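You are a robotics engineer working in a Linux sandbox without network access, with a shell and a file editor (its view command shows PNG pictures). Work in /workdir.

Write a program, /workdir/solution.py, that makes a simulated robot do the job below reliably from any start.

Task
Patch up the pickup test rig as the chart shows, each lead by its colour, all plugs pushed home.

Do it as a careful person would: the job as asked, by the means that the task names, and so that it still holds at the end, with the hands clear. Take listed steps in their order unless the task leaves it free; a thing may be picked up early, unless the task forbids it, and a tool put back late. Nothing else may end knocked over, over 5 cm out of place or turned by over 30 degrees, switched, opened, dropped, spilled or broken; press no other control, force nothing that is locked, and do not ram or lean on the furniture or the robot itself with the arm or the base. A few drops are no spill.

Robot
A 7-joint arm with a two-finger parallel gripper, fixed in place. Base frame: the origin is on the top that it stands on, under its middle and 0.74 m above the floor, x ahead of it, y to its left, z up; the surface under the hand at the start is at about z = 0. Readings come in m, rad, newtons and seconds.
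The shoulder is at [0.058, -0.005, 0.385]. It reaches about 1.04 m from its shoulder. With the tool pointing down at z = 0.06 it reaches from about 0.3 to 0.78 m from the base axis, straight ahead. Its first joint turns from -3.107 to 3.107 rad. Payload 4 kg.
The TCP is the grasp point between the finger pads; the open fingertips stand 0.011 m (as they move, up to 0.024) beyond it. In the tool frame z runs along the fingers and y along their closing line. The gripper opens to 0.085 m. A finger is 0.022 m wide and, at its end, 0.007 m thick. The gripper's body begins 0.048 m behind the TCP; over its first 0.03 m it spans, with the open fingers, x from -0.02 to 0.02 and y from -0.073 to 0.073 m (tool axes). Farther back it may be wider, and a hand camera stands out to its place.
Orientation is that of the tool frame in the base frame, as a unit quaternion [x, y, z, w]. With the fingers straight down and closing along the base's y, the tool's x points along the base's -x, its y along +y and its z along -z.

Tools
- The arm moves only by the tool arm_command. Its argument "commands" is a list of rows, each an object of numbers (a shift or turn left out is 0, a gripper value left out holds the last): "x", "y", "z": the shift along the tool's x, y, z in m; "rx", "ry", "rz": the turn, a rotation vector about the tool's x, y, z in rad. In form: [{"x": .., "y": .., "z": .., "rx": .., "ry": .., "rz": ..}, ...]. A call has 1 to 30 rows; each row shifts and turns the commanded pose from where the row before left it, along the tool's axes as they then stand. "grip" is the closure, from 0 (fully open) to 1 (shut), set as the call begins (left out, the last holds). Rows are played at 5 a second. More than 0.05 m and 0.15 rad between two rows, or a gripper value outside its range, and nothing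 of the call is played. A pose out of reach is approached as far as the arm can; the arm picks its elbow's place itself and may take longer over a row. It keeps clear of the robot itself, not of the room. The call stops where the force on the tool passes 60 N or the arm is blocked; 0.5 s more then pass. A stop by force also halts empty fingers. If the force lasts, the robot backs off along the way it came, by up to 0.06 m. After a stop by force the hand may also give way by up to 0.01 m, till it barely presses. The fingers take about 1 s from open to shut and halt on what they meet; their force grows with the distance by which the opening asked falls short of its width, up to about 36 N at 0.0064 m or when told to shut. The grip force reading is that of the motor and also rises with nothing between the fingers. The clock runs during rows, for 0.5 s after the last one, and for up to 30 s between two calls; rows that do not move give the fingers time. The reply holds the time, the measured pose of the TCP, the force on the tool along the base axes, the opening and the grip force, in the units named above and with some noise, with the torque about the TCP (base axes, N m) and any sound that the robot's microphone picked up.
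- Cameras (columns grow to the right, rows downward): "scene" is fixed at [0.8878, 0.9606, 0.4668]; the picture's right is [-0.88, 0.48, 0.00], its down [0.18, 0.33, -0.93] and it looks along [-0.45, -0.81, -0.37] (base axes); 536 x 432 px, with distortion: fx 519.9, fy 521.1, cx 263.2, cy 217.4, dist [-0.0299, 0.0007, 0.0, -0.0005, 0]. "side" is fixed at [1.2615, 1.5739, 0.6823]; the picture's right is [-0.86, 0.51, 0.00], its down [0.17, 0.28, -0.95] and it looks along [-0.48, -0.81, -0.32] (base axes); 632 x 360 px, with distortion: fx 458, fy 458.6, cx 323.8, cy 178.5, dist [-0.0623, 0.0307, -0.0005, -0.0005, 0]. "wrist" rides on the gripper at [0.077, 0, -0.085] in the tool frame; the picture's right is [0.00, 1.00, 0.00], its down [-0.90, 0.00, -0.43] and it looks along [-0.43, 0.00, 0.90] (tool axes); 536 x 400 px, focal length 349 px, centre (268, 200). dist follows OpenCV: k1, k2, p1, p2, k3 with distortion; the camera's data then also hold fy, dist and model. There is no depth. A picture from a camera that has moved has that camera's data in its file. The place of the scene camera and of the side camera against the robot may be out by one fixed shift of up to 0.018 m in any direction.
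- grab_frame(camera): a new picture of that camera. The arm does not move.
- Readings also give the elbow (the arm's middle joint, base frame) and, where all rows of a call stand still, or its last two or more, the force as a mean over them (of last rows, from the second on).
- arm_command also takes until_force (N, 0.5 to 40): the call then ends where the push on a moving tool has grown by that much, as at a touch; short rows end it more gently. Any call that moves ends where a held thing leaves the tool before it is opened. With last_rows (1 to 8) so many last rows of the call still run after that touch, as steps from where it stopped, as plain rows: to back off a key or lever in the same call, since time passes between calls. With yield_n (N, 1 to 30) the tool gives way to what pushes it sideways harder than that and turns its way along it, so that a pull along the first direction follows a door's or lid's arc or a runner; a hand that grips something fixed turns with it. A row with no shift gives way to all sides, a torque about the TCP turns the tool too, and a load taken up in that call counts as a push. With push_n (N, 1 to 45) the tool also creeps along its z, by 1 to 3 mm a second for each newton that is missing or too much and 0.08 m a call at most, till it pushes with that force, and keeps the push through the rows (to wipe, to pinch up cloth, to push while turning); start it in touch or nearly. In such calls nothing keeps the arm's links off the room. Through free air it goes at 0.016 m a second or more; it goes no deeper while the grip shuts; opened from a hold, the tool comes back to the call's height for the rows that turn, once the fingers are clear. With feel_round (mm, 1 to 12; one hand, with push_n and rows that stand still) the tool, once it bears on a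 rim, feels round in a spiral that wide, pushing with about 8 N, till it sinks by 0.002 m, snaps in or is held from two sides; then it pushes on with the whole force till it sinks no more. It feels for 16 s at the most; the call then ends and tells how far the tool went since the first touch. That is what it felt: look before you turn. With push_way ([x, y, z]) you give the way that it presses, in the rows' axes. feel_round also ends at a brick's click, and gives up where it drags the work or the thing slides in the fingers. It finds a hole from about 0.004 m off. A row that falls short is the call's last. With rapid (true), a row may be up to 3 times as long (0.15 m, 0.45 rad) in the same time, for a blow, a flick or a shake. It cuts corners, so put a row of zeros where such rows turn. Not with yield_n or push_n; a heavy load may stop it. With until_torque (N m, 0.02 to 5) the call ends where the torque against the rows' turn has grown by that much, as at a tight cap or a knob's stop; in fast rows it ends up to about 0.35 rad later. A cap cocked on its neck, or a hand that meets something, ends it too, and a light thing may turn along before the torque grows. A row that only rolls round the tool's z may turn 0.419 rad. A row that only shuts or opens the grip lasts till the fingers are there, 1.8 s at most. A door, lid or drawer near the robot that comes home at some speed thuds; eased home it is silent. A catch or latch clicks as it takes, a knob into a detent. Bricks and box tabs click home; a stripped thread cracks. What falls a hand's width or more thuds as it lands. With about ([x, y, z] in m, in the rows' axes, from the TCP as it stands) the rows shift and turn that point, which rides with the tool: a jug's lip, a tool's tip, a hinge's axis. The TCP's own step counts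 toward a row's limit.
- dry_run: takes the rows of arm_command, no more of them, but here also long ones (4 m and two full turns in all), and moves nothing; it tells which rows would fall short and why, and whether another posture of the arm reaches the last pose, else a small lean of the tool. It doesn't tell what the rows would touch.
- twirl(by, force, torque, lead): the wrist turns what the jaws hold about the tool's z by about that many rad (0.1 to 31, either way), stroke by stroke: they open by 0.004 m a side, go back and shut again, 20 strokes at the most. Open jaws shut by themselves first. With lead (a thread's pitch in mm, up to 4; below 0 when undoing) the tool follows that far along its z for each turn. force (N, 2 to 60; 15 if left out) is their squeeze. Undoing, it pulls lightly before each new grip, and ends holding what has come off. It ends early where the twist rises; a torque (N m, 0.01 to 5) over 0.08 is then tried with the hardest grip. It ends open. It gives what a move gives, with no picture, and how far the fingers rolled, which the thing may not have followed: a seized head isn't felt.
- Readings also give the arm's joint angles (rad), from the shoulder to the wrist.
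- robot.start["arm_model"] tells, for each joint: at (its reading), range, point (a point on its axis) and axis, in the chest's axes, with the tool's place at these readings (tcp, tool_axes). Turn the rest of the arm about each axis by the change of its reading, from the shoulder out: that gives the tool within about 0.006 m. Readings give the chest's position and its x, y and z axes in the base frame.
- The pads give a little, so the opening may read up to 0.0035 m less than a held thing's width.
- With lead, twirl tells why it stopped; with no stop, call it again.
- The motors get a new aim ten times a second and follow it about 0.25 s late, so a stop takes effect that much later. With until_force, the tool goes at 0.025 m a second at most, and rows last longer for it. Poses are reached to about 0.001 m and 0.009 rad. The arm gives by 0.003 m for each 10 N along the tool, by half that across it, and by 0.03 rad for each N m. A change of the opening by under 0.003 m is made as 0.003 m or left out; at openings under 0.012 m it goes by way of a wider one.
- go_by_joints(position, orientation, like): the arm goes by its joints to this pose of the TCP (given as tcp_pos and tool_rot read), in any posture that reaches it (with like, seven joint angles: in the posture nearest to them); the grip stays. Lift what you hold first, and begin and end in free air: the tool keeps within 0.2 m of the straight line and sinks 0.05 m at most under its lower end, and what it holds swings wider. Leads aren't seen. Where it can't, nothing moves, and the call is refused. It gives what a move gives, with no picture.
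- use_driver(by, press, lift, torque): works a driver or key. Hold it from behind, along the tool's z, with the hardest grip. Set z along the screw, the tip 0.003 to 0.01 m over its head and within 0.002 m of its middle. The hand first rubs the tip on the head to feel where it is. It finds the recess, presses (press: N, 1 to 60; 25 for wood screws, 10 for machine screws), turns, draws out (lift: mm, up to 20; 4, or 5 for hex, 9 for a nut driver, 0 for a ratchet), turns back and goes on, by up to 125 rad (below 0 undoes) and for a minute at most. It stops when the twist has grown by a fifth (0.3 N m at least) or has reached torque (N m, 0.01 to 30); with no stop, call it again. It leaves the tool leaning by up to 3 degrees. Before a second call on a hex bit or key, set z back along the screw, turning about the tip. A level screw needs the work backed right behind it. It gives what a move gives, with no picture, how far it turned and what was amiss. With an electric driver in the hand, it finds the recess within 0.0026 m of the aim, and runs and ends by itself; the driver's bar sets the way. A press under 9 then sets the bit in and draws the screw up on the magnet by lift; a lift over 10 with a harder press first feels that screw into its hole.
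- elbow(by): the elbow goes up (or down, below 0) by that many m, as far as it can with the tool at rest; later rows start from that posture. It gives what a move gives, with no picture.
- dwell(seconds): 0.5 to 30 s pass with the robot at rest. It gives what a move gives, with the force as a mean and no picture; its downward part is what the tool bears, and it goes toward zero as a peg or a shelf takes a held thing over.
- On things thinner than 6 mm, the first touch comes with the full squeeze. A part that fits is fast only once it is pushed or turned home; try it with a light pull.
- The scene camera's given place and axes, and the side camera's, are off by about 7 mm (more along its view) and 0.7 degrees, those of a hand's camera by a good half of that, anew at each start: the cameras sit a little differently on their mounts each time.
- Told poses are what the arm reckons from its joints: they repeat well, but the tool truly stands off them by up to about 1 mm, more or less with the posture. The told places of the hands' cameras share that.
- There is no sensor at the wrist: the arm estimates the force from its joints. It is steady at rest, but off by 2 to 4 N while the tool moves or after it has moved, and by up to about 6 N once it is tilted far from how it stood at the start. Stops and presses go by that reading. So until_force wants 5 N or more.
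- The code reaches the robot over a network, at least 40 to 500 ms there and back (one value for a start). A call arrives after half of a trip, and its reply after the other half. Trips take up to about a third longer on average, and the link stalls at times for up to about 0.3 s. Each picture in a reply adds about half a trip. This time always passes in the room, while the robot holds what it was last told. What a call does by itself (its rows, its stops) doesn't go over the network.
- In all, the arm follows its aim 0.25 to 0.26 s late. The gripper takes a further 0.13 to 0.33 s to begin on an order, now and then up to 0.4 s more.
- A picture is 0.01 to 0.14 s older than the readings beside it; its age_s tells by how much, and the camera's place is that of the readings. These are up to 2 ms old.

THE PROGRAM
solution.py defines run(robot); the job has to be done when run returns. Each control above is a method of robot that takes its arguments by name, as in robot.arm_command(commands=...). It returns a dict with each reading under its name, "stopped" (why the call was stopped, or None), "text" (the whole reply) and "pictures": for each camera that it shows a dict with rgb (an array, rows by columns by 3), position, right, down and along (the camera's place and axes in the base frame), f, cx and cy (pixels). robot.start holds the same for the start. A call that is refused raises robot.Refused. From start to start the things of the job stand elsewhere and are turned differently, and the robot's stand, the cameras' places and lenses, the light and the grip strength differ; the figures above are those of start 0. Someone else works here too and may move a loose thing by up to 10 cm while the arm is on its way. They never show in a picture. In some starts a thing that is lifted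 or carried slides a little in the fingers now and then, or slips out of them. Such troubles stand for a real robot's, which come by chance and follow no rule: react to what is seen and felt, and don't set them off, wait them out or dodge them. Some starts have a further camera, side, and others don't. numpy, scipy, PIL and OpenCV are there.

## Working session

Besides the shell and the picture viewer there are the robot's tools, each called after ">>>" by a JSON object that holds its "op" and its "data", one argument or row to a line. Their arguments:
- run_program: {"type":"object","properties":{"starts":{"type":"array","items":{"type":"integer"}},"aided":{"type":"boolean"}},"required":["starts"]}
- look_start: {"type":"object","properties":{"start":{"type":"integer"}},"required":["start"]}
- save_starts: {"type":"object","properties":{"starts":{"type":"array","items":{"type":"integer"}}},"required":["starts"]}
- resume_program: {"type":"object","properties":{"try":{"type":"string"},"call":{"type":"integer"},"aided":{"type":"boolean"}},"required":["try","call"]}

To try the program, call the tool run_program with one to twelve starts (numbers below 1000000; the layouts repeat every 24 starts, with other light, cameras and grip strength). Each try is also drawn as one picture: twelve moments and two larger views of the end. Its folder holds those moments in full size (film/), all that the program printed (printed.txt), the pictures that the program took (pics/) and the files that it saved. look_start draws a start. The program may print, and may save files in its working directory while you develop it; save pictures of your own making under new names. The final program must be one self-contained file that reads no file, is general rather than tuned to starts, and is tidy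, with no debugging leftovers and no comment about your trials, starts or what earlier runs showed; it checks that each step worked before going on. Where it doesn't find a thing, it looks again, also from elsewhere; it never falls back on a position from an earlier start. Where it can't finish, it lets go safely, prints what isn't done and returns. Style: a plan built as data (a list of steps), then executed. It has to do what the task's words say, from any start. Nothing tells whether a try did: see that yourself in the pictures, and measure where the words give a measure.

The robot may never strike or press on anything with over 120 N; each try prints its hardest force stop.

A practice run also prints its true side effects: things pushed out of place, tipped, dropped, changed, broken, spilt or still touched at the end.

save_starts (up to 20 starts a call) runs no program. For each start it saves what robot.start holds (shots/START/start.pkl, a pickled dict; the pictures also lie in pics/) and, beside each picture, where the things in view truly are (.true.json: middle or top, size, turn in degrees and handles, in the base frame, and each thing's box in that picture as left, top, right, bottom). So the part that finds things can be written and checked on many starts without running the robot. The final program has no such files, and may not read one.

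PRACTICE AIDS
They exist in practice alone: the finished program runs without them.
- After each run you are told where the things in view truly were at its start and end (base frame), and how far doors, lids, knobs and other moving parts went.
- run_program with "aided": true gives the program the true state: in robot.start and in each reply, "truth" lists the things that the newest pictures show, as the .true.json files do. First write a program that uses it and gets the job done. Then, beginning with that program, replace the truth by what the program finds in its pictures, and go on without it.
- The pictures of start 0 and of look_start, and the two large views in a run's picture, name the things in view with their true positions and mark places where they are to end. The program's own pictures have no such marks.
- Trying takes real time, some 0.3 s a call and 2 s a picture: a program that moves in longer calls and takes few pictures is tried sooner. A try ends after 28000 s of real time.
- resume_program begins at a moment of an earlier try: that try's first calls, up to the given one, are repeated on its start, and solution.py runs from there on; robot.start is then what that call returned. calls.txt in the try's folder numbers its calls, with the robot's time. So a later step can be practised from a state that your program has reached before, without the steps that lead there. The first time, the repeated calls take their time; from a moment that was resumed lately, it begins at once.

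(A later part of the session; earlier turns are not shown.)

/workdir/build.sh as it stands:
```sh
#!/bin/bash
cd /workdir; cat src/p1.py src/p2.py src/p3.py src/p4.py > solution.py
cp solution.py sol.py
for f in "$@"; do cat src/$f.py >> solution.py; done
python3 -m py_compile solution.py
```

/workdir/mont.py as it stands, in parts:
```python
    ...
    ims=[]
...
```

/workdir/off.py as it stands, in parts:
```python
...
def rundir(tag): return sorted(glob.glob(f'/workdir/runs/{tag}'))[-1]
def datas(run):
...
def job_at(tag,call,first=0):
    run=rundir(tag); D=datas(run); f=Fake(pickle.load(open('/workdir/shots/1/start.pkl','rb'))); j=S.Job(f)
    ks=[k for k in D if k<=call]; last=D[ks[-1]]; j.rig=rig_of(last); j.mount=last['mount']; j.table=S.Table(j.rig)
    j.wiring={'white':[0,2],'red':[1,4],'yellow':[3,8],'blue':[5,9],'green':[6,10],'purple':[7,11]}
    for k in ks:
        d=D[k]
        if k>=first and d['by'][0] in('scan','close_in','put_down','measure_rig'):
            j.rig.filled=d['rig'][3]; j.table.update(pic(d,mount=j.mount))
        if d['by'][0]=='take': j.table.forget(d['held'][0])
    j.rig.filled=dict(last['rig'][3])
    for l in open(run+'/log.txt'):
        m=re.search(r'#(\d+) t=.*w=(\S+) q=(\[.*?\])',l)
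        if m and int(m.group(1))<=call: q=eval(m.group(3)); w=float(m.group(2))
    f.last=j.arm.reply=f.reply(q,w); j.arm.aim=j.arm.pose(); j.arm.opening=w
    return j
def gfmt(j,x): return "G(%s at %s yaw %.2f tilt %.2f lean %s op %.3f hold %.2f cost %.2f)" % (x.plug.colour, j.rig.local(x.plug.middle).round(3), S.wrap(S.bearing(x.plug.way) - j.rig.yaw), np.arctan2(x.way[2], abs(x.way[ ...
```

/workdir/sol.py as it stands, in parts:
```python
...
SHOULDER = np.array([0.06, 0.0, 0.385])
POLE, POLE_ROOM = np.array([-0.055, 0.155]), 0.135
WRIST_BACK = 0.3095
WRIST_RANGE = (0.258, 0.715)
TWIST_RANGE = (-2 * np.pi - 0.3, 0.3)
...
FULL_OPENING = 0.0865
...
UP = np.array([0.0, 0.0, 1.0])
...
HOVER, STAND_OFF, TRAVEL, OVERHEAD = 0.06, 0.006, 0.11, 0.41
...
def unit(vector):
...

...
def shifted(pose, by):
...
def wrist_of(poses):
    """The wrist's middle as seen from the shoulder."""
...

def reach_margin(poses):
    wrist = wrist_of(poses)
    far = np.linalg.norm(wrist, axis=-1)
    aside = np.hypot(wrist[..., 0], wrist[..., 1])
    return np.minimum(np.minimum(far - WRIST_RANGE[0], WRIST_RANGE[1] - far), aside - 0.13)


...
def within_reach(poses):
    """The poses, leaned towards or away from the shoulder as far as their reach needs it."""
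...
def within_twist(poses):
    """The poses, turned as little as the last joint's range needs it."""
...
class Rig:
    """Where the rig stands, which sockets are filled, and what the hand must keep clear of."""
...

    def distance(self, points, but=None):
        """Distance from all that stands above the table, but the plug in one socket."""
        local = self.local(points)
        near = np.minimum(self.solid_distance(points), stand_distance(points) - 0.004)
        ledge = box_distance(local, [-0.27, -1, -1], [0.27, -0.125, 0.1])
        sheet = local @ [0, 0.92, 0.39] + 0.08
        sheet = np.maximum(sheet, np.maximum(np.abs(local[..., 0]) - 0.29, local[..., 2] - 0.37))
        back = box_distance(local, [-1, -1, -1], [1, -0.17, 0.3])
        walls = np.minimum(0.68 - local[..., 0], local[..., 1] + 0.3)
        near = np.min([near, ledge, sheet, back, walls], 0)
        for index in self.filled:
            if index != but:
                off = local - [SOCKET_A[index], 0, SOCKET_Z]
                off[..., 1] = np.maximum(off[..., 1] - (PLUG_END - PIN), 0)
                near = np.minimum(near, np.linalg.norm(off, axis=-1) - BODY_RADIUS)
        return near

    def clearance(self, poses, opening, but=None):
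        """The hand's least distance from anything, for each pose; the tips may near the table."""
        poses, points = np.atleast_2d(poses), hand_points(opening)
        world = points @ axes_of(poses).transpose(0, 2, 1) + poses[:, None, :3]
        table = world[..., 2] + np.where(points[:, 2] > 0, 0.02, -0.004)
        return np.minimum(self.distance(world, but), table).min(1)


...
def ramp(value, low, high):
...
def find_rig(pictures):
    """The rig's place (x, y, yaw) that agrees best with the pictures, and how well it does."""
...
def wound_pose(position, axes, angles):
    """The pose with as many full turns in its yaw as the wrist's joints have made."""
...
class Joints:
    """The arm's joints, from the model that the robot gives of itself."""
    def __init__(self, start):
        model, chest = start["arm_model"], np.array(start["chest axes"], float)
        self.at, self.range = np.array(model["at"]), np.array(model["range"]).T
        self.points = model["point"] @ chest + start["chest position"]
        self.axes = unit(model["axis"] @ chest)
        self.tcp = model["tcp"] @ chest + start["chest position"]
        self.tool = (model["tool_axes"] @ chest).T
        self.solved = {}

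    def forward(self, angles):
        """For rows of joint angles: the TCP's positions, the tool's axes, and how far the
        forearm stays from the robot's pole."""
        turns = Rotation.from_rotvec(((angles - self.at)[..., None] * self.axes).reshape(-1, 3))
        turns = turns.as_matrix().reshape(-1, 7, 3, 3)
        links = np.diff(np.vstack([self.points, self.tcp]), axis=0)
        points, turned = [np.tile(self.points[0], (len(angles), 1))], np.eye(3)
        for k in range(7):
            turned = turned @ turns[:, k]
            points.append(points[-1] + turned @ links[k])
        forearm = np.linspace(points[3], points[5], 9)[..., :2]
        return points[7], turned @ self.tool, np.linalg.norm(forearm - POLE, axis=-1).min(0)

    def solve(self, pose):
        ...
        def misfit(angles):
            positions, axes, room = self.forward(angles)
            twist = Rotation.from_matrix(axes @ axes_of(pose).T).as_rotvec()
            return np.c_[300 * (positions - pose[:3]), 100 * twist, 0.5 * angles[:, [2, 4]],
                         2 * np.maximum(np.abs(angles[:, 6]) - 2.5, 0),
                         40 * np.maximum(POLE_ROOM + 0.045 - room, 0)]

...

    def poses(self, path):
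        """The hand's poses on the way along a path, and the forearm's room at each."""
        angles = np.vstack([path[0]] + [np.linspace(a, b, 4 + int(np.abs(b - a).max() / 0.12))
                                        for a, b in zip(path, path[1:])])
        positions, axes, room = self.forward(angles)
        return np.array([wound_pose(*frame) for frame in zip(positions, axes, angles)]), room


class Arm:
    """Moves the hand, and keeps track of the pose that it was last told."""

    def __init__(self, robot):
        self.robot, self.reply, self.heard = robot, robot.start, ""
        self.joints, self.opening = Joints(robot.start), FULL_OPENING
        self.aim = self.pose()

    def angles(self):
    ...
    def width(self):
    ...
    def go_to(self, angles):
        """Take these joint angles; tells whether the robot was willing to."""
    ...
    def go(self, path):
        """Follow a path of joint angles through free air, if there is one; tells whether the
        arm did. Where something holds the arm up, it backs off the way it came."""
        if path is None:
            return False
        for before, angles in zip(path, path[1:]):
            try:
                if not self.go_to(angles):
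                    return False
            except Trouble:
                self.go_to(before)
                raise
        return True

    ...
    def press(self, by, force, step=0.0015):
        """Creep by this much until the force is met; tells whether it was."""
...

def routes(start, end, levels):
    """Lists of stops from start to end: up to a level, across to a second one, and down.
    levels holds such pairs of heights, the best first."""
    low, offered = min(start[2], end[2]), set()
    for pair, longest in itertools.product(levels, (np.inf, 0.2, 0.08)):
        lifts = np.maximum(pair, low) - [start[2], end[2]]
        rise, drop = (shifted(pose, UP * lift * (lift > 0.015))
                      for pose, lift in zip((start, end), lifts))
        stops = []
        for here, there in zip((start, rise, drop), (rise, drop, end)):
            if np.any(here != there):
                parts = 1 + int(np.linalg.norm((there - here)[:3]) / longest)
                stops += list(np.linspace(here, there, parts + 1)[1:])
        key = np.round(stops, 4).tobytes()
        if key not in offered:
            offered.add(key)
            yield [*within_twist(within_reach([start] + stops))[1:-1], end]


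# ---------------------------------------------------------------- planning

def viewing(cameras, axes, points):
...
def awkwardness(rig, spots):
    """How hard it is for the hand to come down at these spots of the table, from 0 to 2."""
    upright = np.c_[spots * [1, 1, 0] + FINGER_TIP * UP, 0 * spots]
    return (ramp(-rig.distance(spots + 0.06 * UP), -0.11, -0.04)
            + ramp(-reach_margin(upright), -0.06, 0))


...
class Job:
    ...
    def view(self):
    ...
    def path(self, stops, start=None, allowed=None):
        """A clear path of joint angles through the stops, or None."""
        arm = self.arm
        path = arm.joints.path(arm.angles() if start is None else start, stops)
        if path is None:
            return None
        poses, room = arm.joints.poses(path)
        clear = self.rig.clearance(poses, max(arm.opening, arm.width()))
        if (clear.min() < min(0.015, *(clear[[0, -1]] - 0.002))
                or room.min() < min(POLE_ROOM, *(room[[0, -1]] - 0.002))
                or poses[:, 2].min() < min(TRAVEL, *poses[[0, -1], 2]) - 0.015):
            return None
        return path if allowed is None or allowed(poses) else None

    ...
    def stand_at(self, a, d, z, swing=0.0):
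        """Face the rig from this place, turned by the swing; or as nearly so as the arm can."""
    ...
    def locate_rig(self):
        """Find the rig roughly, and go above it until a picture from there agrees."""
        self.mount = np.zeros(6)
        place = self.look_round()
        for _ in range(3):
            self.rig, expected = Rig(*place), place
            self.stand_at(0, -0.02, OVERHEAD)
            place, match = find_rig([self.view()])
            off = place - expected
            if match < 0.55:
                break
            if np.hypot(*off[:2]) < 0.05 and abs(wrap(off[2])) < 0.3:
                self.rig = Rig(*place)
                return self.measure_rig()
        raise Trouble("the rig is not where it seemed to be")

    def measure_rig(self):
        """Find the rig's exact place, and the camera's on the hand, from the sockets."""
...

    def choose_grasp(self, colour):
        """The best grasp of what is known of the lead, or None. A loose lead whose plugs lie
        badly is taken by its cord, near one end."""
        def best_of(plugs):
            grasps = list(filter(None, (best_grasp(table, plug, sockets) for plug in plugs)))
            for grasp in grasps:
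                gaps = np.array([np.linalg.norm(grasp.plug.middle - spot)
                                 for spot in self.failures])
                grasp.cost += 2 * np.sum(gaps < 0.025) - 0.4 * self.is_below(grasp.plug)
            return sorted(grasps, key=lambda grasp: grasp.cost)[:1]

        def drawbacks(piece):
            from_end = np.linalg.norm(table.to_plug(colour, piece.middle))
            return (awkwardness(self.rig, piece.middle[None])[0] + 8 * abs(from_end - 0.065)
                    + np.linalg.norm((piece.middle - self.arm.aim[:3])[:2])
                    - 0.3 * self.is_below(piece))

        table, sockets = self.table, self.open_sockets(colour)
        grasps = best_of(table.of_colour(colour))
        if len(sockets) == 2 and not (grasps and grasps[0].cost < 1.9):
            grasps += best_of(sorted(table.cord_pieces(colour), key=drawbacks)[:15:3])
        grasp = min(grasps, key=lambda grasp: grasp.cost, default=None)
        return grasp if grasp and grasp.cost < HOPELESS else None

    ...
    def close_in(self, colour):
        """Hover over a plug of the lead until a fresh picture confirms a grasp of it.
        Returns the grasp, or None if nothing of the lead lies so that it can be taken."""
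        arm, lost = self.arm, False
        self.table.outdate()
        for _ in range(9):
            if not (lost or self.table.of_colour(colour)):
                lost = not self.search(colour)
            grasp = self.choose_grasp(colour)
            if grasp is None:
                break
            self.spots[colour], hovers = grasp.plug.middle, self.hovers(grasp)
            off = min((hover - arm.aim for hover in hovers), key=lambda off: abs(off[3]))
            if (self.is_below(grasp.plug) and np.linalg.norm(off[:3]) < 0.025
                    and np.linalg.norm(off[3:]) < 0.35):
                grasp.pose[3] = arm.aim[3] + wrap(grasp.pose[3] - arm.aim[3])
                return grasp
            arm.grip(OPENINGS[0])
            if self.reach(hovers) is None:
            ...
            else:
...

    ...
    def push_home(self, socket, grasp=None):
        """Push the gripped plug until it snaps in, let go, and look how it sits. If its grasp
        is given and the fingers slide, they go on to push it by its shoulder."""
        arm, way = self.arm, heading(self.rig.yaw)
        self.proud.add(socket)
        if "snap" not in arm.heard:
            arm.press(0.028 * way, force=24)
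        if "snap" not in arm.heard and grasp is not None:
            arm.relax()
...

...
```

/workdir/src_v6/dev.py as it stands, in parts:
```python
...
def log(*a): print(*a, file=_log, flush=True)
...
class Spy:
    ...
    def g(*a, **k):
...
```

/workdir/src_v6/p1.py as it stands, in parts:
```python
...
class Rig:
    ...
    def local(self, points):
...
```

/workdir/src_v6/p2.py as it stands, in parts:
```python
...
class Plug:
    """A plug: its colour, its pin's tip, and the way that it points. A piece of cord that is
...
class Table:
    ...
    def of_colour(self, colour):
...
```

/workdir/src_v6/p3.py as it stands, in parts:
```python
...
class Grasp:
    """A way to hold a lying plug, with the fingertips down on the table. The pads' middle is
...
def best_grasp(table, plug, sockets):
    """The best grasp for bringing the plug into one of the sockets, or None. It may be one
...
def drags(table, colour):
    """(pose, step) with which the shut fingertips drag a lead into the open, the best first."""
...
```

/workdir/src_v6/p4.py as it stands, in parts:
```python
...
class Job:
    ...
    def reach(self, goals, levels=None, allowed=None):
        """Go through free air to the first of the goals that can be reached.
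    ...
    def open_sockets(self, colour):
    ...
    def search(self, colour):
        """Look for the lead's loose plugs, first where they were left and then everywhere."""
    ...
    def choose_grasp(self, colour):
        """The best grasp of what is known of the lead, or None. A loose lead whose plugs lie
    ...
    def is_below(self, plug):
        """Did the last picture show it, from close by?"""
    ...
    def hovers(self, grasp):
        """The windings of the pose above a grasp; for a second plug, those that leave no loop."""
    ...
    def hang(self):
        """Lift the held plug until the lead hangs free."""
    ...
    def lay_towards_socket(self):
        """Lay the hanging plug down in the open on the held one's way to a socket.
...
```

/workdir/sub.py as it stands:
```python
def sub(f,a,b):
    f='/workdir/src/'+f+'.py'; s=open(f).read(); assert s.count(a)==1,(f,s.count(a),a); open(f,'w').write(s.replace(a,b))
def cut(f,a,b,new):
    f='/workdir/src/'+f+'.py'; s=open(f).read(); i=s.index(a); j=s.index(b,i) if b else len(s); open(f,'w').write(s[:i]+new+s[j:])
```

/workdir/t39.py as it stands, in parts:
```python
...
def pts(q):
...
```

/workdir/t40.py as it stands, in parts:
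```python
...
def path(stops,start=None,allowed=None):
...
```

```bash
cd /workdir && cat > t41.py <<'E'
from off import *
from t39 import pts,J
import sys,collections
ok=[];bad=[]
for run in sorted(glob.glob('runs/02[0-9]*')+glob.glob('runs/01[789]*')):
    if not os.path.exists(run+'/log.txt'): continue
    q=None
    for l in open(run+'/log.txt'):
        m=re.search(r'#(\d+) t=\d+ n=(\d+).*w=(\S+) q=(\[.*?\])(.*)',l)
        if m:
            q2=np.array(eval(m.group(4)))
            if m.group(2)=='0' and q is not None and not m.group(5).strip(): ok.append((q,q2))
            q=q2
        m=re.search(r'#(\d+) REFUSED go_by_joints (.*?) \[(.*?)\] \[(.*?)\]',l)
        if m: bad.append((os.path.basename(run),m.group(1),m.group(2)[:30],q,np.array(m.group(4).split(),float)))
def feats(a,b):
    A=np.linspace(a,b,21); P=np.array([pts(x) for x in A]); T=P[:,7]
    line=T[-1]-T[0]; u=np.clip((T-T[0])@line/(line@line+1e-9),0,1)
    dev=np.linalg.norm(T-T[0]-u[:,None]*line,axis=1).max(); sink=min(T[0,2],T[-1,2])-T[:,2].min()
    up=np.linspace(P[:,1],P[:,3],9); fore=np.linspace(P[:,3],P[:,5],9); hand=np.linspace(P[:,5],P[:,7],9)
    f=lambda x:np.linalg.norm(x[...,:2]-S.POLE,axis=-1).min()
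    return np.array([dev,sink,f(up),f(fore),f(hand),np.abs(b-a).max(),np.abs(b[2]),np.hypot(*(P[-1,5]-S.SHOULDER)[:2])])
print(len(ok),len(bad))
seen=collections.Counter()
for r,n,t,a,b in bad:
    seen[r]+=1
    if seen[r]<=3: print(r,n,t[-12:],a,b.round(1),feats(a,b).round(2))
print(seen)
F=np.array([feats(a,b) for a,b in ok[::1] if np.abs(a-b).max()>0.8])
print(len(F)); print(np.percentile(F,[0,0.5,2,50,98,99.5,100],axis=0).round(3))
E
python3 t41.py
```

```text
8635 99
017_start42 27 ere; nothing [-1.8 -0.5 -0.4  2.  -0.8  1.6 -1.6] [-1.5  0.5  0.   1.2  0.   1.4 -0.9] [0.05 0.   0.13 0.13 0.33 1.01 0.   0.51]
017_start42 267 ere; nothing [ 1.   0.6  0.1  2.4 -0.1  0.1 -2.4] [ 0.   0.6 -0.4  2.4  0.4  0.4  0. ] [0.   0.   0.19 0.25 0.29 2.45 0.38 0.27]
017_start42 269 ere; nothing [ 1.   0.6  0.1  2.4 -0.1  0.1 -2.4] [0.4 0.5 0.  2.5 0.  0.3 0.4] [0.01 0.   0.19 0.25 0.29 2.79 0.05 0.25]
017_start46 197 ere; nothing [ 0.7  0.7  0.   2.5  0.5 -0.   2.4] [1.4 0.2 0.6 2.2 0.4 0.6 2.5] [0.03 0.   0.15 0.15 0.29 0.71 0.58 0.29]
017_start46 299 ere; nothing [1.3 0.6 0.8 2.5 0.5 0.2 1.3] [ 0.6  0.8 -0.2  2.4  1.7  0.7 -0.1] [0.05 0.   0.16 0.2  0.3  1.39 0.23 0.27]
017_start46 303 ere; nothing [1.3 0.6 0.8 2.4 0.4 0.2 1.3] [ 0.6  0.8 -0.2  2.4  1.7  0.7 -0.1] [0.06 0.   0.16 0.2  0.31 1.39 0.23 0.27]
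017_start47 131 ere; nothing [ 0.4  0.6  0.1  2.5 -0.6  0.1 -2.5] [-0.3  0.5 -0.2  2.4 -0.1  0.3  0. ] [0.   0.   0.2  0.34 0.35 2.51 0.15 0.27]
017_start47 189 ere; nothing [ 0.5  0.7  0.   2.5 -0.   0.1 -1.3] [-0.4  0.6 -0.3  2.4  0.3  0.3  0.6] [0.01 0.   0.2  0.34 0.3  1.95 0.29 0.26]
017_start47 190 ere; nothing [ 0.5  0.7  0.   2.5 -0.   0.1 -1.3] [-0.3  0.5 -0.2  2.5  0.4  0.3  0.5] [0.01 0.   0.2  0.34 0.3  1.8  0.22 0.25]
017_start52 17 ere; nothing [-0.4  0.1  0.   2.3  0.   0.8 -2.2] [-0.4 -0.4 -0.3  2.1 -0.1  1.4 -3. ] [0.02 0.   0.11 0.11 0.3  0.84 0.31 0.16]
017_start52 19 ere; nothing [-0.4 -0.   0.   2.1  0.   1.1 -2.2] [-0.4 -0.4 -0.3  2.1 -0.1  1.4 -3. ] [0.01 0.   0.11 0.11 0.3  0.84 0.31 0.16]
017_start52 22 ere; nothing [-0.3 -0.   0.   2.1 -0.   1.1 -2.2] [-0.4 -0.4 -0.3  2.1 -0.1  1.4 -3. ] [0.01 0.   0.11 0.11 0.3  0.84 0.31 0.16]
019_start42 27 ere; nothing [-1.8 -0.5 -0.4  2.  -0.8  1.6 -1.6] [-1.5  0.5  0.   1.2  0.   1.4 -0.9] [0.05 0.   0.13 0.13 0.33 1.01 0.   0.51]
020_start42 27 ere; nothing [-1.8 -0.5 -0.4  2.  -0.8  1.6 -1.6] [-1.5  0.5  0.   1.2  0.   1.4 -0.9] [0.05 0.   0.13 0.13 0.33 1.01 0.   0.51]
021_start50 286 ere; nothing [-0.2  0.4  0.5  2.4  0.4  0.3  1.9] [-0.8  0.7 -0.3  2.5  1.7  0.4  0.5] [0.03 0.   0.19 0.34 0.44 1.41 0.27 0.26]
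021_start50 290 ere; nothing [-0.2  0.4  0.5  2.4  0.4  0.3  1.9] [-0.8  0.7 -0.3  2.5  1.7  0.4  0.5] [0.03 0.   0.19 0.34 0.44 1.41 0.27 0.26]
021_start50 295 ere; nothing [-0.2  0.4  0.5  2.4  0.4  0.3  1.9] [-0.8  0.7 -0.3  2.5  1.7  0.4  0.5] [0.03 0.   0.19 0.34 0.44 1.41 0.27 0.26]
021_start54 172 ere; nothing [ 1.8  0.9  0.1  1.2 -0.1  1.2 -2.7] [ 1.9  1.2  0.4  1.  -0.4  1.2 -2.6] [0.   0.   0.07 0.17 0.39 0.33 0.43 0.65]
021_start76 17 ere; nothing [-0.4  0.1  0.   2.3 -0.   0.8 -2.2] [-0.4 -0.4 -0.3  2.1 -0.1  1.4 -3. ] [0.02 0.   0.11 0.1  0.29 0.84 0.32 0.16]
021_start76 19 ere; nothing [-0.4 -0.   0.   2.1  0.   1.1 -2.2] [-0.4 -0.4 -0.3  2.1 -0.1  1.4 -3. ] [0.01 0.   0.11 0.1  0.29 0.84 0.32 0.16]
021_start76 22 ere; nothing [-0.3 -0.   0.   2.1  0.   1.1 -2.2] [-0.4 -0.4 -0.3  2.1 -0.1  1.4 -3. ] [0.01 0.   0.11 0.1  0.29 0.84 0.32 0.16]
022_start139 18 ere; nothing [-0.4  0.1  0.   2.3 -0.   0.8 -2.2] [-0.4 -0.4 -0.3  2.1 -0.1  1.4 -3. ] [0.02 0.   0.11 0.1  0.3  0.84 0.33 0.16]
022_start139 20 ere; nothing [-0.3 -0.   0.   2.1 -0.   1.1 -2.2] [-0.4 -0.4 -0.3  2.1 -0.1  1.4 -3. ] [0.01 0.   0.11 0.1  0.3  0.84 0.33 0.16]
022_start139 23 ere; nothing [-0.3 -0.   0.   2.1  0.   1.1 -2.2] [-0.4 -0.4 -0.3  2.1 -0.1  1.4 -3. ] [0.01 0.   0.11 0.1  0.3  0.84 0.33 0.16]
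022_start141 143 ere; nothing [1.7 0.  0.6 1.6 0.2 1.4 2. ] [0.9 0.5 0.  1.1 0.  1.5 1.4] [0.02 0.   0.15 0.15 0.29 0.76 0.   0.53]
022_start143 123 ere; nothing [ 0.4  0.7  0.3  2.4 -0.6  0.3 -2.5] [-0.3  0.6 -0.1  2.4 -0.1  0.4  0. ] [0.01 0.   0.2  0.37 0.36 2.51 0.14 0.29]
024_start137 44 ere; nothing [ 0.8  0.7  0.1  2.4 -0.6  0.1 -2.4] [ 0.2 -0.1 -0.4  2.  -0.   1.3 -2.9] [0.08 0.   0.18 0.18 0.32 1.17 0.44 0.25]
025_start147 319 ere; nothing [-2.  -0.3 -0.8  1.9 -0.2  1.5 -1. ] [-1.5  0.7 -2.4  2.   0.3  1.7 -2.4] [0.04 0.04 0.16 0.16 0.28 1.65 2.45 0.16]
025_start147 320 ere; nothing [-2.  -0.3 -0.8  1.9 -0.2  1.5 -1. ] [-1.4  0.6 -2.2  2.1  0.4  1.5 -2.4] [0.03 0.01 0.15 0.15 0.3  1.4  2.2  0.19]
025_start147 321 ere; nothing [-2.  -0.3 -0.8  1.9 -0.2  1.5 -1. ] [-1.4  0.6 -2.2  2.1  0.4  1.6 -2.4] [0.03 0.02 0.15 0.15 0.3  1.45 2.25 0.2 ]
025_start148 17 ere; nothing [-0.3  0.1  0.   2.3 -0.   0.8 -2.2] [-0.4 -0.4 -0.3  2.1 -0.1  1.4 -3. ] [0.02 0.   0.11 0.1  0.3  0.84 0.32 0.16]
025_start148 19 ere; nothing [-0.3 -0.   0.   2.1  0.   1.1 -2.2] [-0.4 -0.4 -0.3  2.1 -0.1  1.4 -3. ] [0.01 0.   0.11 0.1  0.3  0.84 0.32 0.16]
025_start148 22 ere; nothing [-0.3 -0.   0.1  2.1  0.   1.1 -2.2] [-0.4 -0.4 -0.3  2.1 -0.1  1.4 -3. ] [0.01 0.   0.11 0.1  0.3  0.84 0.32 0.16]
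025_start154 250 ere; nothing [ 1.   0.2 -0.1  1.7  0.   1.3  2.3] [ 1.   0.8 -1.8  1.7  0.8  1.6  0.6] [0.05 0.05 0.19 0.18 0.19 1.69 1.79 0.36]
025_start154 252 ere; nothing [ 1.   0.2 -0.2  1.4  0.   1.6  2.3] [ 1.   0.8 -1.9  1.4  0.8  1.9  0.6] [0.05 0.05 0.18 0.18 0.19 1.73 1.93 0.36]
025_start163 19 ere; nothing [-0.4 -0.4 -0.3  2.1 -0.1  1.4 -3. ] [-0.4 -0.4 -0.3  1.8 -0.2  1.4 -3. ] [0.01 0.   0.1  0.1  0.29 0.35 0.27 0.15]
025_start163 20 ere; nothing [-0.4 -0.4 -0.3  2.1 -0.1  1.4 -3. ] [-0.4 -0.4 -0.3  2.  -0.1  1.4 -3. ] [0.   0.   0.1  0.1  0.29 0.12 0.29 0.16]
025_start163 21 ere; nothing [-0.4 -0.4 -0.3  2.1 -0.1  1.4 -3. ] [-0.4 -0.4 -0.3  2.  -0.1  1.5 -3. ] [0.   0.   0.1  0.1  0.3  0.1  0.3  0.16]
025_start167 124 ere; nothing [ 0.4  0.7  0.3  2.4 -0.5  0.3 -2.5] [-0.3  0.6 -0.2  2.3 -0.1  0.4  0. ] [0.   0.   0.2  0.37 0.36 2.51 0.15 0.3 ]
025_start167 183 ere; nothing [ 0.9  0.6  0.1  2.4  0.   0.1 -2.1] [-0.2  0.6 -0.3  2.4  0.3  0.3  0.2] [0.02 0.   0.19 0.27 0.31 2.33 0.27 0.27]
025_start167 185 ere; nothing [ 0.9  0.6  0.1  2.4  0.   0.1 -2.1] [-0.2  0.5 -0.2  2.5  0.4  0.4  0.2] [0.02 0.   0.19 0.27 0.31 2.25 0.24 0.25]
Counter({'025_start163': 15, '025_start147': 14, '021_start76': 12, '022_start139': 12, '025_start148': 12, '017_start52': 6, '021_start50': 6, '017_start46': 5, '017_start42': 3, '017_start47': 3, '025_start167': 3, '025_start154': 2, '019_start42': 1, '020_start42': 1, '021_start54': 1, '022_start141': 1, '022_start143': 1, '024_start137': 1})
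2391
[[0.    0.    0.083 0.106 0.12  0.8   0.    0.142]
 [0.    0.    0.116 0.135 0.143 0.9   0.    0.17 ]
 [0.001 0.    0.131 0.15  0.194 0.9   0.    0.208]
 [0.023 0.    0.191 0.244 0.4   1.5   0.1   0.344]
 [0.083 0.011 0.198 0.427 0.643 5.    1.4   0.652]
 [0.105 0.028 0.198 0.463 0.712 5.2   1.705 0.698]
 [0.2   0.039 0.198 0.522 0.807 5.5   2.4   0.704]]
```

```bash
cd /workdir && cat > t42.py <<'E'
from off import *
import sys
for call in map(int,sys.argv[3:]):
    j=job_at(sys.argv[1],call); col=sys.argv[2]
    print(call,'hand',j.rig.local(j.arm.aim[:3]).round(3),j.arm.aim[3:].round(2))
    for p in j.table.of_colour(col): print('   plug',j.rig.local(p.middle).round(3),p in j.table.latest,j.is_below(p),gfmt(j,S.best_grasp(j.table,p,j.open_sockets(col))))
    print('   ->',gfmt(j,j.choose_grasp(col)))
E
python3 t42.py '025*147' purple 351 359 367 375; SC=0.8 C=2 python3 v1.py 147:351,359,367,375 2>&1 | tail -1
```

```text
351 hand [ 0.395 -0.053  0.087] [-5.34  0.11  0.11]
   plug [ 0.393 -0.047  0.006] True True G(purple at [ 0.393 -0.047  0.006] yaw 1.56 tilt -0.52 lean [-0.36  0.37] op 0.026 hold 0.35 cost 2.53) INDIRECT
   plug [ 0.329 -0.117  0.006] False False None
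   -> G(purple at [ 0.466 -0.083  0.003] yaw 2.38 tilt 0.09 lean [0.09 0.  ] op 0.026 hold 0.41 cost 1.94) INDIRECT CORD
359 hand [ 0.471 -0.105  0.085] [-1.56  0.06 -0.01]
   plug [ 0.393 -0.05   0.006] True False G(purple at [ 0.393 -0.05   0.006] yaw 1.64 tilt -0.00 lean [0.11 0.12] op 0.018 hold 0.50 cost 2.04)
   plug [ 0.329 -0.117  0.006] False False None
   -> G(purple at [ 0.393 -0.05   0.006] yaw 1.64 tilt -0.00 lean [0.11 0.12] op 0.018 hold 0.50 cost 2.04)
367 hand [ 0.395 -0.053  0.087] [-5.44  0.11  0.11]
   plug [ 0.394 -0.047  0.006] True True G(purple at [ 0.394 -0.047  0.006] yaw 1.63 tilt 0.09 lean [0.17 0.06] op 0.018 hold 0.39 cost 2.72)
   plug [ 0.329 -0.117  0.006] False False None
   -> G(purple at [ 0.466 -0.083  0.003] yaw 2.40 tilt 0.09 lean [0.09 0.  ] op 0.026 hold 0.41 cost 1.99) INDIRECT CORD
375 hand [ 0.471 -0.105  0.085] [-1.56  0.06 -0.01]
   plug [ 0.393 -0.05   0.006] True False G(purple at [ 0.393 -0.05   0.006] yaw 1.64 tilt -0.00 lean [0.11 0.12] op 0.018 hold 0.50 cost 2.04)
   plug [ 0.329 -0.117  0.006] False False None
   -> G(purple at [ 0.465 -0.084  0.003] yaw 2.40 tilt 0.09 lean [0.09 0.  ] op 0.026 hold 0.41 cost 2.04) INDIRECT CORD
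```

View /workdir/tmp/m.png

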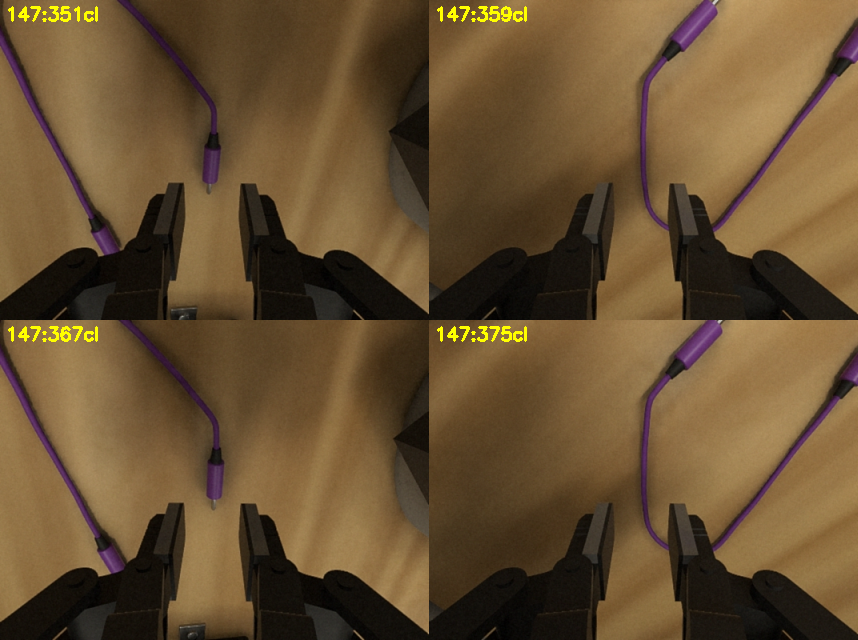

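```bash
cd /workdir && grep -n -B14 -A16 'push_home (1)' runs/025_start158/log.txt | cut -d: -f2- | sed 's/^[0-9]*-//' | cut -c1-260 | sed 's/the force on the tool changed by as much as was asked; the commanded pose now/TOUCH/'; grep -B6 -A5 "near the robot" runs/025_start162/log.txt | cut -c1-200 | head -40
```

```text
    #314 t=757 n=0 adz=[-0.4204, 0.2146, 0.335] F=[-0.7, -0.4, -0.3] w=0.0108 q=[1.1, 0.3, -0.4, 1.7, 0.1, 1.1, 1.6]  
    #315 t=759 n=0 adz=[-0.338, 0.1627, 0.321] F=[0.6, 1.1, -1.0] w=0.0108 q=[1.1, 0.2, -0.2, 1.9, 0.0, 1.0, 1.9]  
    #316 t=761 n=0 adz=[-0.2633, 0.1154, 0.2754] F=[-0.2, -1.3, -0.3] w=0.0108 q=[1.0, 0.2, 0.0, 2.2, -0.0, 0.8, 2.2]  
    #317 t=762 n=0 adz=[-0.2024, 0.08, 0.2033] F=[-0.1, -0.5, -0.2] w=0.0108 q=[0.7, 0.3, -0.0, 2.3, 0.0, 0.5, 2.4]  
    #318 t=766 n=0 adz=[-0.1622, 0.0588, 0.111] F=[0.7, 0.1, 0.2] w=0.0108 q=[0.5, 0.6, -0.1, 2.4, 0.9, 0.1, 1.7]  
  = lay (_) 0
 = lay_towards_socket  (1, [0.3115, 0.1473, 0.0606, -0.0025, -0.0, -0.0149])
 > insert (1, [0.3115, 0.1473, 0.0606, -0.0025, -0.0, -0.0149])
    #319 t=768 n=6 adz=[-0.1617, 0.0392, 0.0604] F=[-0.1, -0.1, -1.3] w=0.0108 q=[0.6, 0.8, 0.1, 2.4, 0.9, -0.1, 1.7]  
    #320 picture ['insert', 'plug_in']
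  = correct d=[-0.  -0.  -0.3] tip=[-33.1   0.3  18.8] tilt 0.015 -> 0.007
    #321 t=769 n=2 adz=[-0.162, 0.0388, 0.0608] F=[-2.0, -0.5, -0.6] w=0.0108 q=[0.6, 0.8, 0.1, 2.4, 0.9, -0.1, 1.7]  
 TOUCH lies on the r snap
  = pin_at (1) [0.0005, -0.0127, 0.0001]
 > push_home (1)
  > let_go ()
    #323 t=774 n=1 adz=[-0.1613, 0.0206, 0.0605] F=[2.7, -1.0, -4.6] w=0.0108 q=[0.5, 0.8, -0.0, 2.3, 0.9, 0.0, 1.7]  
    #324 t=776 n=1 adz=[-0.1612, 0.0205, 0.0605] F=[-0.7, -0.6, -0.9] w=0.0191 q=[0.5, 0.8, -0.0, 2.3, 0.9, 0.0, 1.7]  
    #325 t=778 n=6 adz=[-0.1617, 0.0235, 0.1211] F=[-0.1, -0.7, 0.3] w=0.0191 q=[0.2, 0.6, -0.4, 2.3, 0.8, 0.3, 1.8]  
    #326 picture ['push_home', 'plug_in']
  = seat_in (_, 1) 0.0022
> plug_in (red, 2)
 > close_in (red)
  > search (red)
    #327 t=782 n=0 adz=[-0.1613, 0.0213, 0.1898] F=[0.7, 0.3, -2.0] w=0.0191 q=[0.4, 0.4, -0.2, 2.3, 0.1, 0.5, 2.5]  
    #328 t=789 n=0 adz=[-0.3495, 0.3443, 0.2965] F=[-0.3, -0.9, 0.5] w=0.0191 q=[1.1, 0.8, -1.5, 1.9, 0.9, 1.6, 0.3]  
    #329 picture ['scan', 'search']
  = search  True
    #330 t=792 n=1 adz=[-0.3495, 0.3443, 0.2965] F=[-0.4, -0.9, 0.4] w=0.0252 q=[1.1, 0.8, -1.5, 1.9, 0.9, 1.6, 0.3]  
    #331 t=801 n=0 adz=[-0.3412, 0.24, 0.1903] F=[-0.8, -0.6, -0.6] w=0.0252 q=[1.3, 0.5, -0.3, 2.1, 0.3, 0.7, -2.6]  
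    #332 t=802 n=0 adz=[-0.3404, 0.2395, 0.0848] F=[0.7, -0.2, 0.7] w=0.0252 q=[1.5, 0.7, 0.1, 2.2, 0.1, 0.3, -2.4]  
    #265 t=635 n=0 adz=[-0.2773, 0.0503, 0.2886] F=[-0.4, 0.2, -1.5] w=0.0196 q=[1.2, 0.0, 0.3, 2.3, 0.4, 0.7, 2.5]  
    #266 t=638 n=0 adz=[-0.3383, 0.1639, 0.296] F=[0.6, -0.5, -1.4] w=0.0196 q=[2.4, -0.4, 1.0, 2.4, 0.6, 0.7, 2.6]  
    #267 picture ['scan', 'search']
  = search  True
    #268 t=641 n=1 adz=[-0.3383, 0.1638, 0.296] F=[0.7, -0.4, -0.8] w=0.0256 q=[2.4, -0.4, 1.0, 2.4, 0.6, 0.7, 2.6]  
    #269 t=649 n=0 adz=[-0.3695, 0.1442, 0.2485] F=[-0.1, -0.4, -0.3] w=0.0256 q=[1.7, 0.1, 0.6, 2.4, 0.2, 0.4, 0.0]  
    #270 t=651 n=0 adz=[-0.3488, 0.1064, 0.2337] F=[0.5, 0.0, -2.3] w=0.0256 q=[1.6, 0.2, 0.6, 2.4, 0.1, 0.4, -0.2] the arm was blocked (arm near the robot's body); the commanded pose is now the measu
    #271 t=653 n=0 adz=[-0.3692, 0.1441, 0.2484] F=[-0.4, 1.2, -0.3] w=0.0256 q=[1.6, 0.1, 0.4, 2.4, 0.2, 0.4, 0.0]  
 ! close_in the arm was stopped: the arm was blocked (arm near the robot's body); the commanded pose is now the measured one
! plug_in the arm was stopped: the arm was blocked (arm near the robot's body); the commanded pose is now the measured one
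> recover ()
 > let_go ()
    #272 t=654 n=1 adz=[-0.3692, 0.1441, 0.2485] F=[-0.3, 1.2, -0.4] w=0.0256 q=[1.6, 0.1, 0.4, 2.4, 0.2, 0.4, 0.0]  
> plug_in (red, 2)
 > close_in (red)
    #273 t=657 n=0 adz=[-0.366, 0.128, 0.2331] F=[0.0, 1.3, -2.4] w=0.0256 q=[1.6, 0.2, 0.5, 2.4, 0.1, 0.4, -0.2] the arm was blocked (arm near the robot's body); the commanded pose is now the measure
    #274 t=658 n=0 adz=[-0.3696, 0.1443, 0.2483] F=[0.0, 0.8, -1.4] w=0.0256 q=[1.6, 0.1, 0.4, 2.4, 0.2, 0.4, -0.0]  
 ! close_in the arm was stopped: the arm was blocked (arm near the robot's body); the commanded pose is now the measured one
! plug_in the arm was stopped: the arm was blocked (arm near the robot's body); the commanded pose is now the measured one
> recover ()
 > let_go ()
    #275 t=659 n=1 adz=[-0.3695, 0.1442, 0.248] F=[0.0, 0.9, -1.3] w=0.0256 q=[1.6, 0.1, 0.4, 2.4, 0.2, 0.4, -0.0]  
> plug_in (red, 2)
 > close_in (red)
```

```bash
cd /workdir
cat > e2.py <<'E'
from sub import *
# --- elbow and walls
sub('p1','''WRIST_BACK = 0.3095
''','''UPPER_ARM, FOREARM, WRIST_BACK = 0.421, 0.314, 0.3095
ELBOW_ROOM, UPRIGHT = 0.11, 0.33
''')
sub('p1','''def reach_margin(poses):''','''def elbow_of(poses):
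    """The elbow's place when it stands as high as it can."""
    wrist = wrist_of(poses)
    way, far = unit(wrist), np.linalg.norm(wrist, axis=-1, keepdims=True)
    along = (far ** 2 + UPPER_ARM ** 2 - FOREARM ** 2) / (2 * far)
    above = np.sqrt(np.maximum(UPPER_ARM ** 2 - along ** 2, 0))
    return SHOULDER + along * way + above * unit(UP - way * way[..., 2:])


def outside(poses, radius):
    """The poses, moved away from the first joint's axis as far as this radius needs it."""
    offsets = (poses[..., :3] - SHOULDER) * [1, 1, 0]
    short = radius - np.linalg.norm(offsets, axis=-1, keepdims=True)
    return shifted(poses, unit(offsets) * np.maximum(short, 0))


def reach_margin(poses):''')
sub('p1','''    def distance(self, points, but=None):''','''    def wall_distance(self, points):
        local = self.local(points)
        return np.minimum(0.68 - local[..., 0], local[..., 1] + 0.3)

    def distance(self, points, but=None):''')
sub('p1','''        walls = np.minimum(0.68 - local[..., 0], local[..., 1] + 0.3)
        near = np.min([near, ledge, sheet, back, walls], 0)''','''        near = np.min([near, ledge, sheet, back, self.wall_distance(points)], 0)''')
sub('p1','''        """The hand's least distance from anything, for each pose; the tips may near the table."""''','''        """For each pose, the least room that hand and elbow have; the tips may near the table."""''')
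sub('p1','''        return np.minimum(self.distance(world, but), table).min(1)''','''        elbow = self.wall_distance(elbow_of(poses)) - ELBOW_ROOM
        return np.minimum(np.minimum(self.distance(world, but), table).min(1), elbow)''')
sub('p3','''        self.solved = {}
''','''        self.solved, self.wall_distance = {}, lambda points: np.ones(len(points))
''')
sub('p3','''        """For rows of joint angles: the TCP's positions, the tool's axes, and how far the
        forearm stays from the robot's pole."""''','''        """For rows of joint angles: the TCP's positions, the tool's axes, and the room to spare
        between forearm and pole and between elbow and walls."""''')
sub('p3','''        return points[7], turned @ self.tool, np.linalg.norm(forearm - POLE, axis=-1).min(0)''','''        room = np.c_[np.linalg.norm(forearm - POLE, axis=-1).min(0) - POLE_ROOM,
                     self.wall_distance(points[3]) - ELBOW_ROOM]
        return points[7], turned @ self.tool, room''')
sub('p3','''40 * np.maximum(POLE_ROOM + 0.045 - room, 0)]''','''40 * np.maximum(0.045 - room, 0)]''')
cut('p3','''    def poses(self, path):''','''class Arm:''','''    def sweep(self, path):
        """The joint angles, the hand's poses and the arm's room all along a path."""
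        angles = np.vstack([path[0]] + [np.linspace(a, b, 4 + int(np.abs(b - a).max() / 0.12))
                                        for a, b in zip(path, path[1:])])
        positions, axes, room = self.forward(angles)
        poses = np.array([wound_pose(*frame) for frame in zip(positions, axes, angles)])
        return angles, poses, room


''')
sub('p3','''        self.joints, self.opening = Joints(robot.start), FULL_OPENING
''','''        self.joints, self.opening, self.snags = Joints(robot.start), FULL_OPENING, []
''')
sub('p3','''        arm did. Where something holds the arm up, it backs off the way it came."""''','''        arm did. Where something holds the arm up, it notes that and backs off the way it came."""''')
sub('p3','''            except Trouble:
                self.go_to(before)''','''            except Trouble:
                self.snags.append(self.angles())
                self.go_to(before)''')
cut('p3','''def routes(start, end, levels):''','''# ---------------------------------------------------------------- planning''','''def routes(start, end, levels):
    """Lists of stops from start to end: up to a level, across to a second one, and down; in
    long legs, in short ones, or wide round the shoulder. levels holds such pairs of heights."""
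    low, offered = min(start[2], end[2]), set()
    manners = ((np.inf, 0.0), (0.2, 0.0), (0.08, 0.0), (np.inf, UPRIGHT))
    for pair, (longest, radius) in itertools.product(levels, manners):
        lifts = np.maximum(pair, low) - [start[2], end[2]]
        rise, drop = (shifted(pose, UP * lift * (lift > 0.015))
                      for pose, lift in zip((start, end), lifts))
        corners, stops = (start, rise, outside(rise, radius), outside(drop, radius), drop, end), []
        for here, there in zip(corners, corners[1:]):
            if np.any(here != there):
                parts = 1 + int(np.linalg.norm((there - here)[:3]) / longest)
                stops += list(np.linspace(here, there, parts + 1)[1:])
        key = np.round(stops, 4).tobytes()
        if key not in offered:
            offered.add(key)
            yield [*within_twist(within_reach([start] + stops))[1:-1], end]


''')
sub('p3','''    """How hard it is for the hand to come down at these spots of the table, from 0 to 2."""''','''    """How hard it is for the hand to come down at these spots of the table, from 0 to 3."""''')
sub('p3','''            + ramp(-reach_margin(upright), -0.06, 0))''','''            + ramp(-reach_margin(upright), -0.06, 0)
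            + ramp(ELBOW_ROOM - rig.wall_distance(elbow_of(upright)), -0.12, 0))''')
cut('p4','''        poses, room = arm.joints.poses(path)''','''        return path if allowed is None''','''        angles, poses, room = arm.joints.sweep(path)
        clear = self.rig.clearance(poses, max(arm.opening, arm.width()))
        if (clear.min() < min(0.015, *(clear[[0, -1]] - 0.002))
                or room[:, 0].min() < min(0, *(room[[0, -1], 0] - 0.002))
                or room[:, 1].min() < min(0, room[0, 1] - 0.002)
                or poses[:, 2].min() < min(TRAVEL, *poses[[0, -1], 2]) - 0.015):
            return None
        for snag in arm.snags:
            gaps = np.linalg.norm((angles - snag)[:, :4], axis=1)
            if gaps.min() < min(0.12, gaps[0] - 0.002):
                return None
''')
sub('p4','''            self.rig, expected = Rig(*place), place
            self.stand_at(0, -0.02, OVERHEAD)
            place, match = find_rig([self.view()])
            off = place - expected
''','''            self.rig, expected = Rig(*place), place
            self.arm.joints.wall_distance = self.rig.wall_distance
            self.stand_at(0, -0.02, OVERHEAD)
            place, match = find_rig([self.view()])
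            off = place - expected
''')
sub('p4','''                self.rig = Rig(*place)
                return self.measure_rig()''','''                self.rig.place(*place)
                return self.measure_rig()''')
# --- no going back and forth
sub('p4','''    def choose_grasp(self, colour):
        """The best grasp of what is known of the lead, or None. A loose lead whose plugs lie
        badly is taken by its cord, near one end."""''','''    def choose_grasp(self, colour, bonus):
        """The best grasp of what is known of the lead, or None; what lies below the hand gets
        the bonus. A loose lead whose plugs lie badly is taken by its cord, near one end."""''')
sub('p4','''- 0.4 * self.is_below(grasp.plug)''','''- bonus * self.is_below(grasp.plug)''')
sub('p4','''        for _ in range(9):
            if not (lost''','''        for looks in range(9):
            if not (lost''')
sub('p4','''self.choose_grasp(colour)
''','''self.choose_grasp(colour, 0.4 * max(looks - 1, 1))
''')
# --- always a firm push
sub('p4','''        if "snap" not in arm.heard:
            arm.press(0.028 * way, force=24)
''','''        arm.press(0.028 * way, force=24)
''')
sub('p4','''        """Push the gripped plug until it snaps in, let go, and look how it sits. If its grasp
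        is given and the fingers slide, they go on to push it by its shoulder."""''','''        """Push the gripped plug in as far as it goes, let go, and look how it sits. If its grasp
        is given and the fingers slide before it snaps, they go on to push it by its shoulder."""''')
E
python3 e2.py && ./build.sh dev && awk 'length>100' sol.py; grep -c . sol.py; grep -h -B1 'pin_at' runs/02[125]*/log.txt | grep -c snap;  grep -h -c 'pin_at' runs/02[125]*/log.txt | paste -sd+ | bc; grep -h -A1 snap runs/02[125]*/log.txt | grep pin_at | head -30
```

```text
1734
4
  = pin_at (5) [-0.0007, -0.0137, 0.0003]
  = pin_at (4) [-0.0008, -0.0136, 0.0002]
  = pin_at (2) [0.0003, -0.0128, 0.0007]
  = pin_at (1) [0.0005, -0.0127, 0.0001]bash: bc: command not found
```

```bash
cd /workdir && sed -i "s/j.table=S.Table(j.rig)$/j.table=S.Table(j.rig); j.arm.joints.wall_distance=j.rig.wall_distance/" off.py && cat > t43.py <<'E'
from off import *
from t39 import pts
def held(j,tag,call):
    D=datas(rundir(tag)); d=[v for k,v in D.items() if k<=call and v['held']][-1]
    plug=S.Plug(d['held'][0],np.array([0,0,0.0055]),np.array([1.,0,0])); g=S.Grasp(plug,0,0,0.03,0.026); g.tip,g.way=d['held'][1:]; j.held=g
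def show(j):
    for q in j.robot.calls: print('    ',np.round(q,1),'tcp',j.rig.local(pts(q)[7]).round(2),'elbow',j.rig.local(pts(q)[3]).round(2))
    j.robot.calls.clear()
if __name__=='__main__':
  j=job_at('025*147',312); held(j,'025*147',316); j.hang(); show(j); print(j.lay_towards_socket()); show(j)
  j=job_at('025*147',316); held(j,'025*147',316); print(j.lay_towards_socket()); show(j)
  j=job_at('025*147',518); j.stand_at(0,0.05,0.3); print('out'); show(j)
  j=job_at('025*147',302); g=j.choose_grasp('purple',0.4); print(gfmt(j,g)); print(j.reach(j.hovers(g))); show(j)
  j=job_at('025*147',415); print([(j.rig.local(p[:3]).round(2),(j.rig.axes@s).round(2)) for p,s in S.drags(j.table,'purple')][:4])
E
python3 t43.py
```

```text
     [-1.2  0.1 -0.1  2.3 -0.4  0.8 -0.9] tcp [ 0.38 -0.08  0.26] elbow [0.42 0.1  0.8 ]
     [-2.1 -0.3 -0.9  2.  -0.3  1.4 -1.1] tcp [ 0.38 -0.08  0.4 ] elbow [0.26 0.2  0.78]Traceback (most recent call last):
  File "/workdir/t43.py", line 10, in <module>
    j=job_at('025*147',312); held(j,'025*147',316); j.hang(); show(j); print(j.lay_towards_socket()); show(j)
                                                                             ~~~~~~~~~~~~~~~~~~~~^^
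  File "/workdir/sol.py", line 1776, in lay_towards_socket
    raise Trouble("there is no place to lay the lead")
sol.Trouble: there is no place to lay the lead
```

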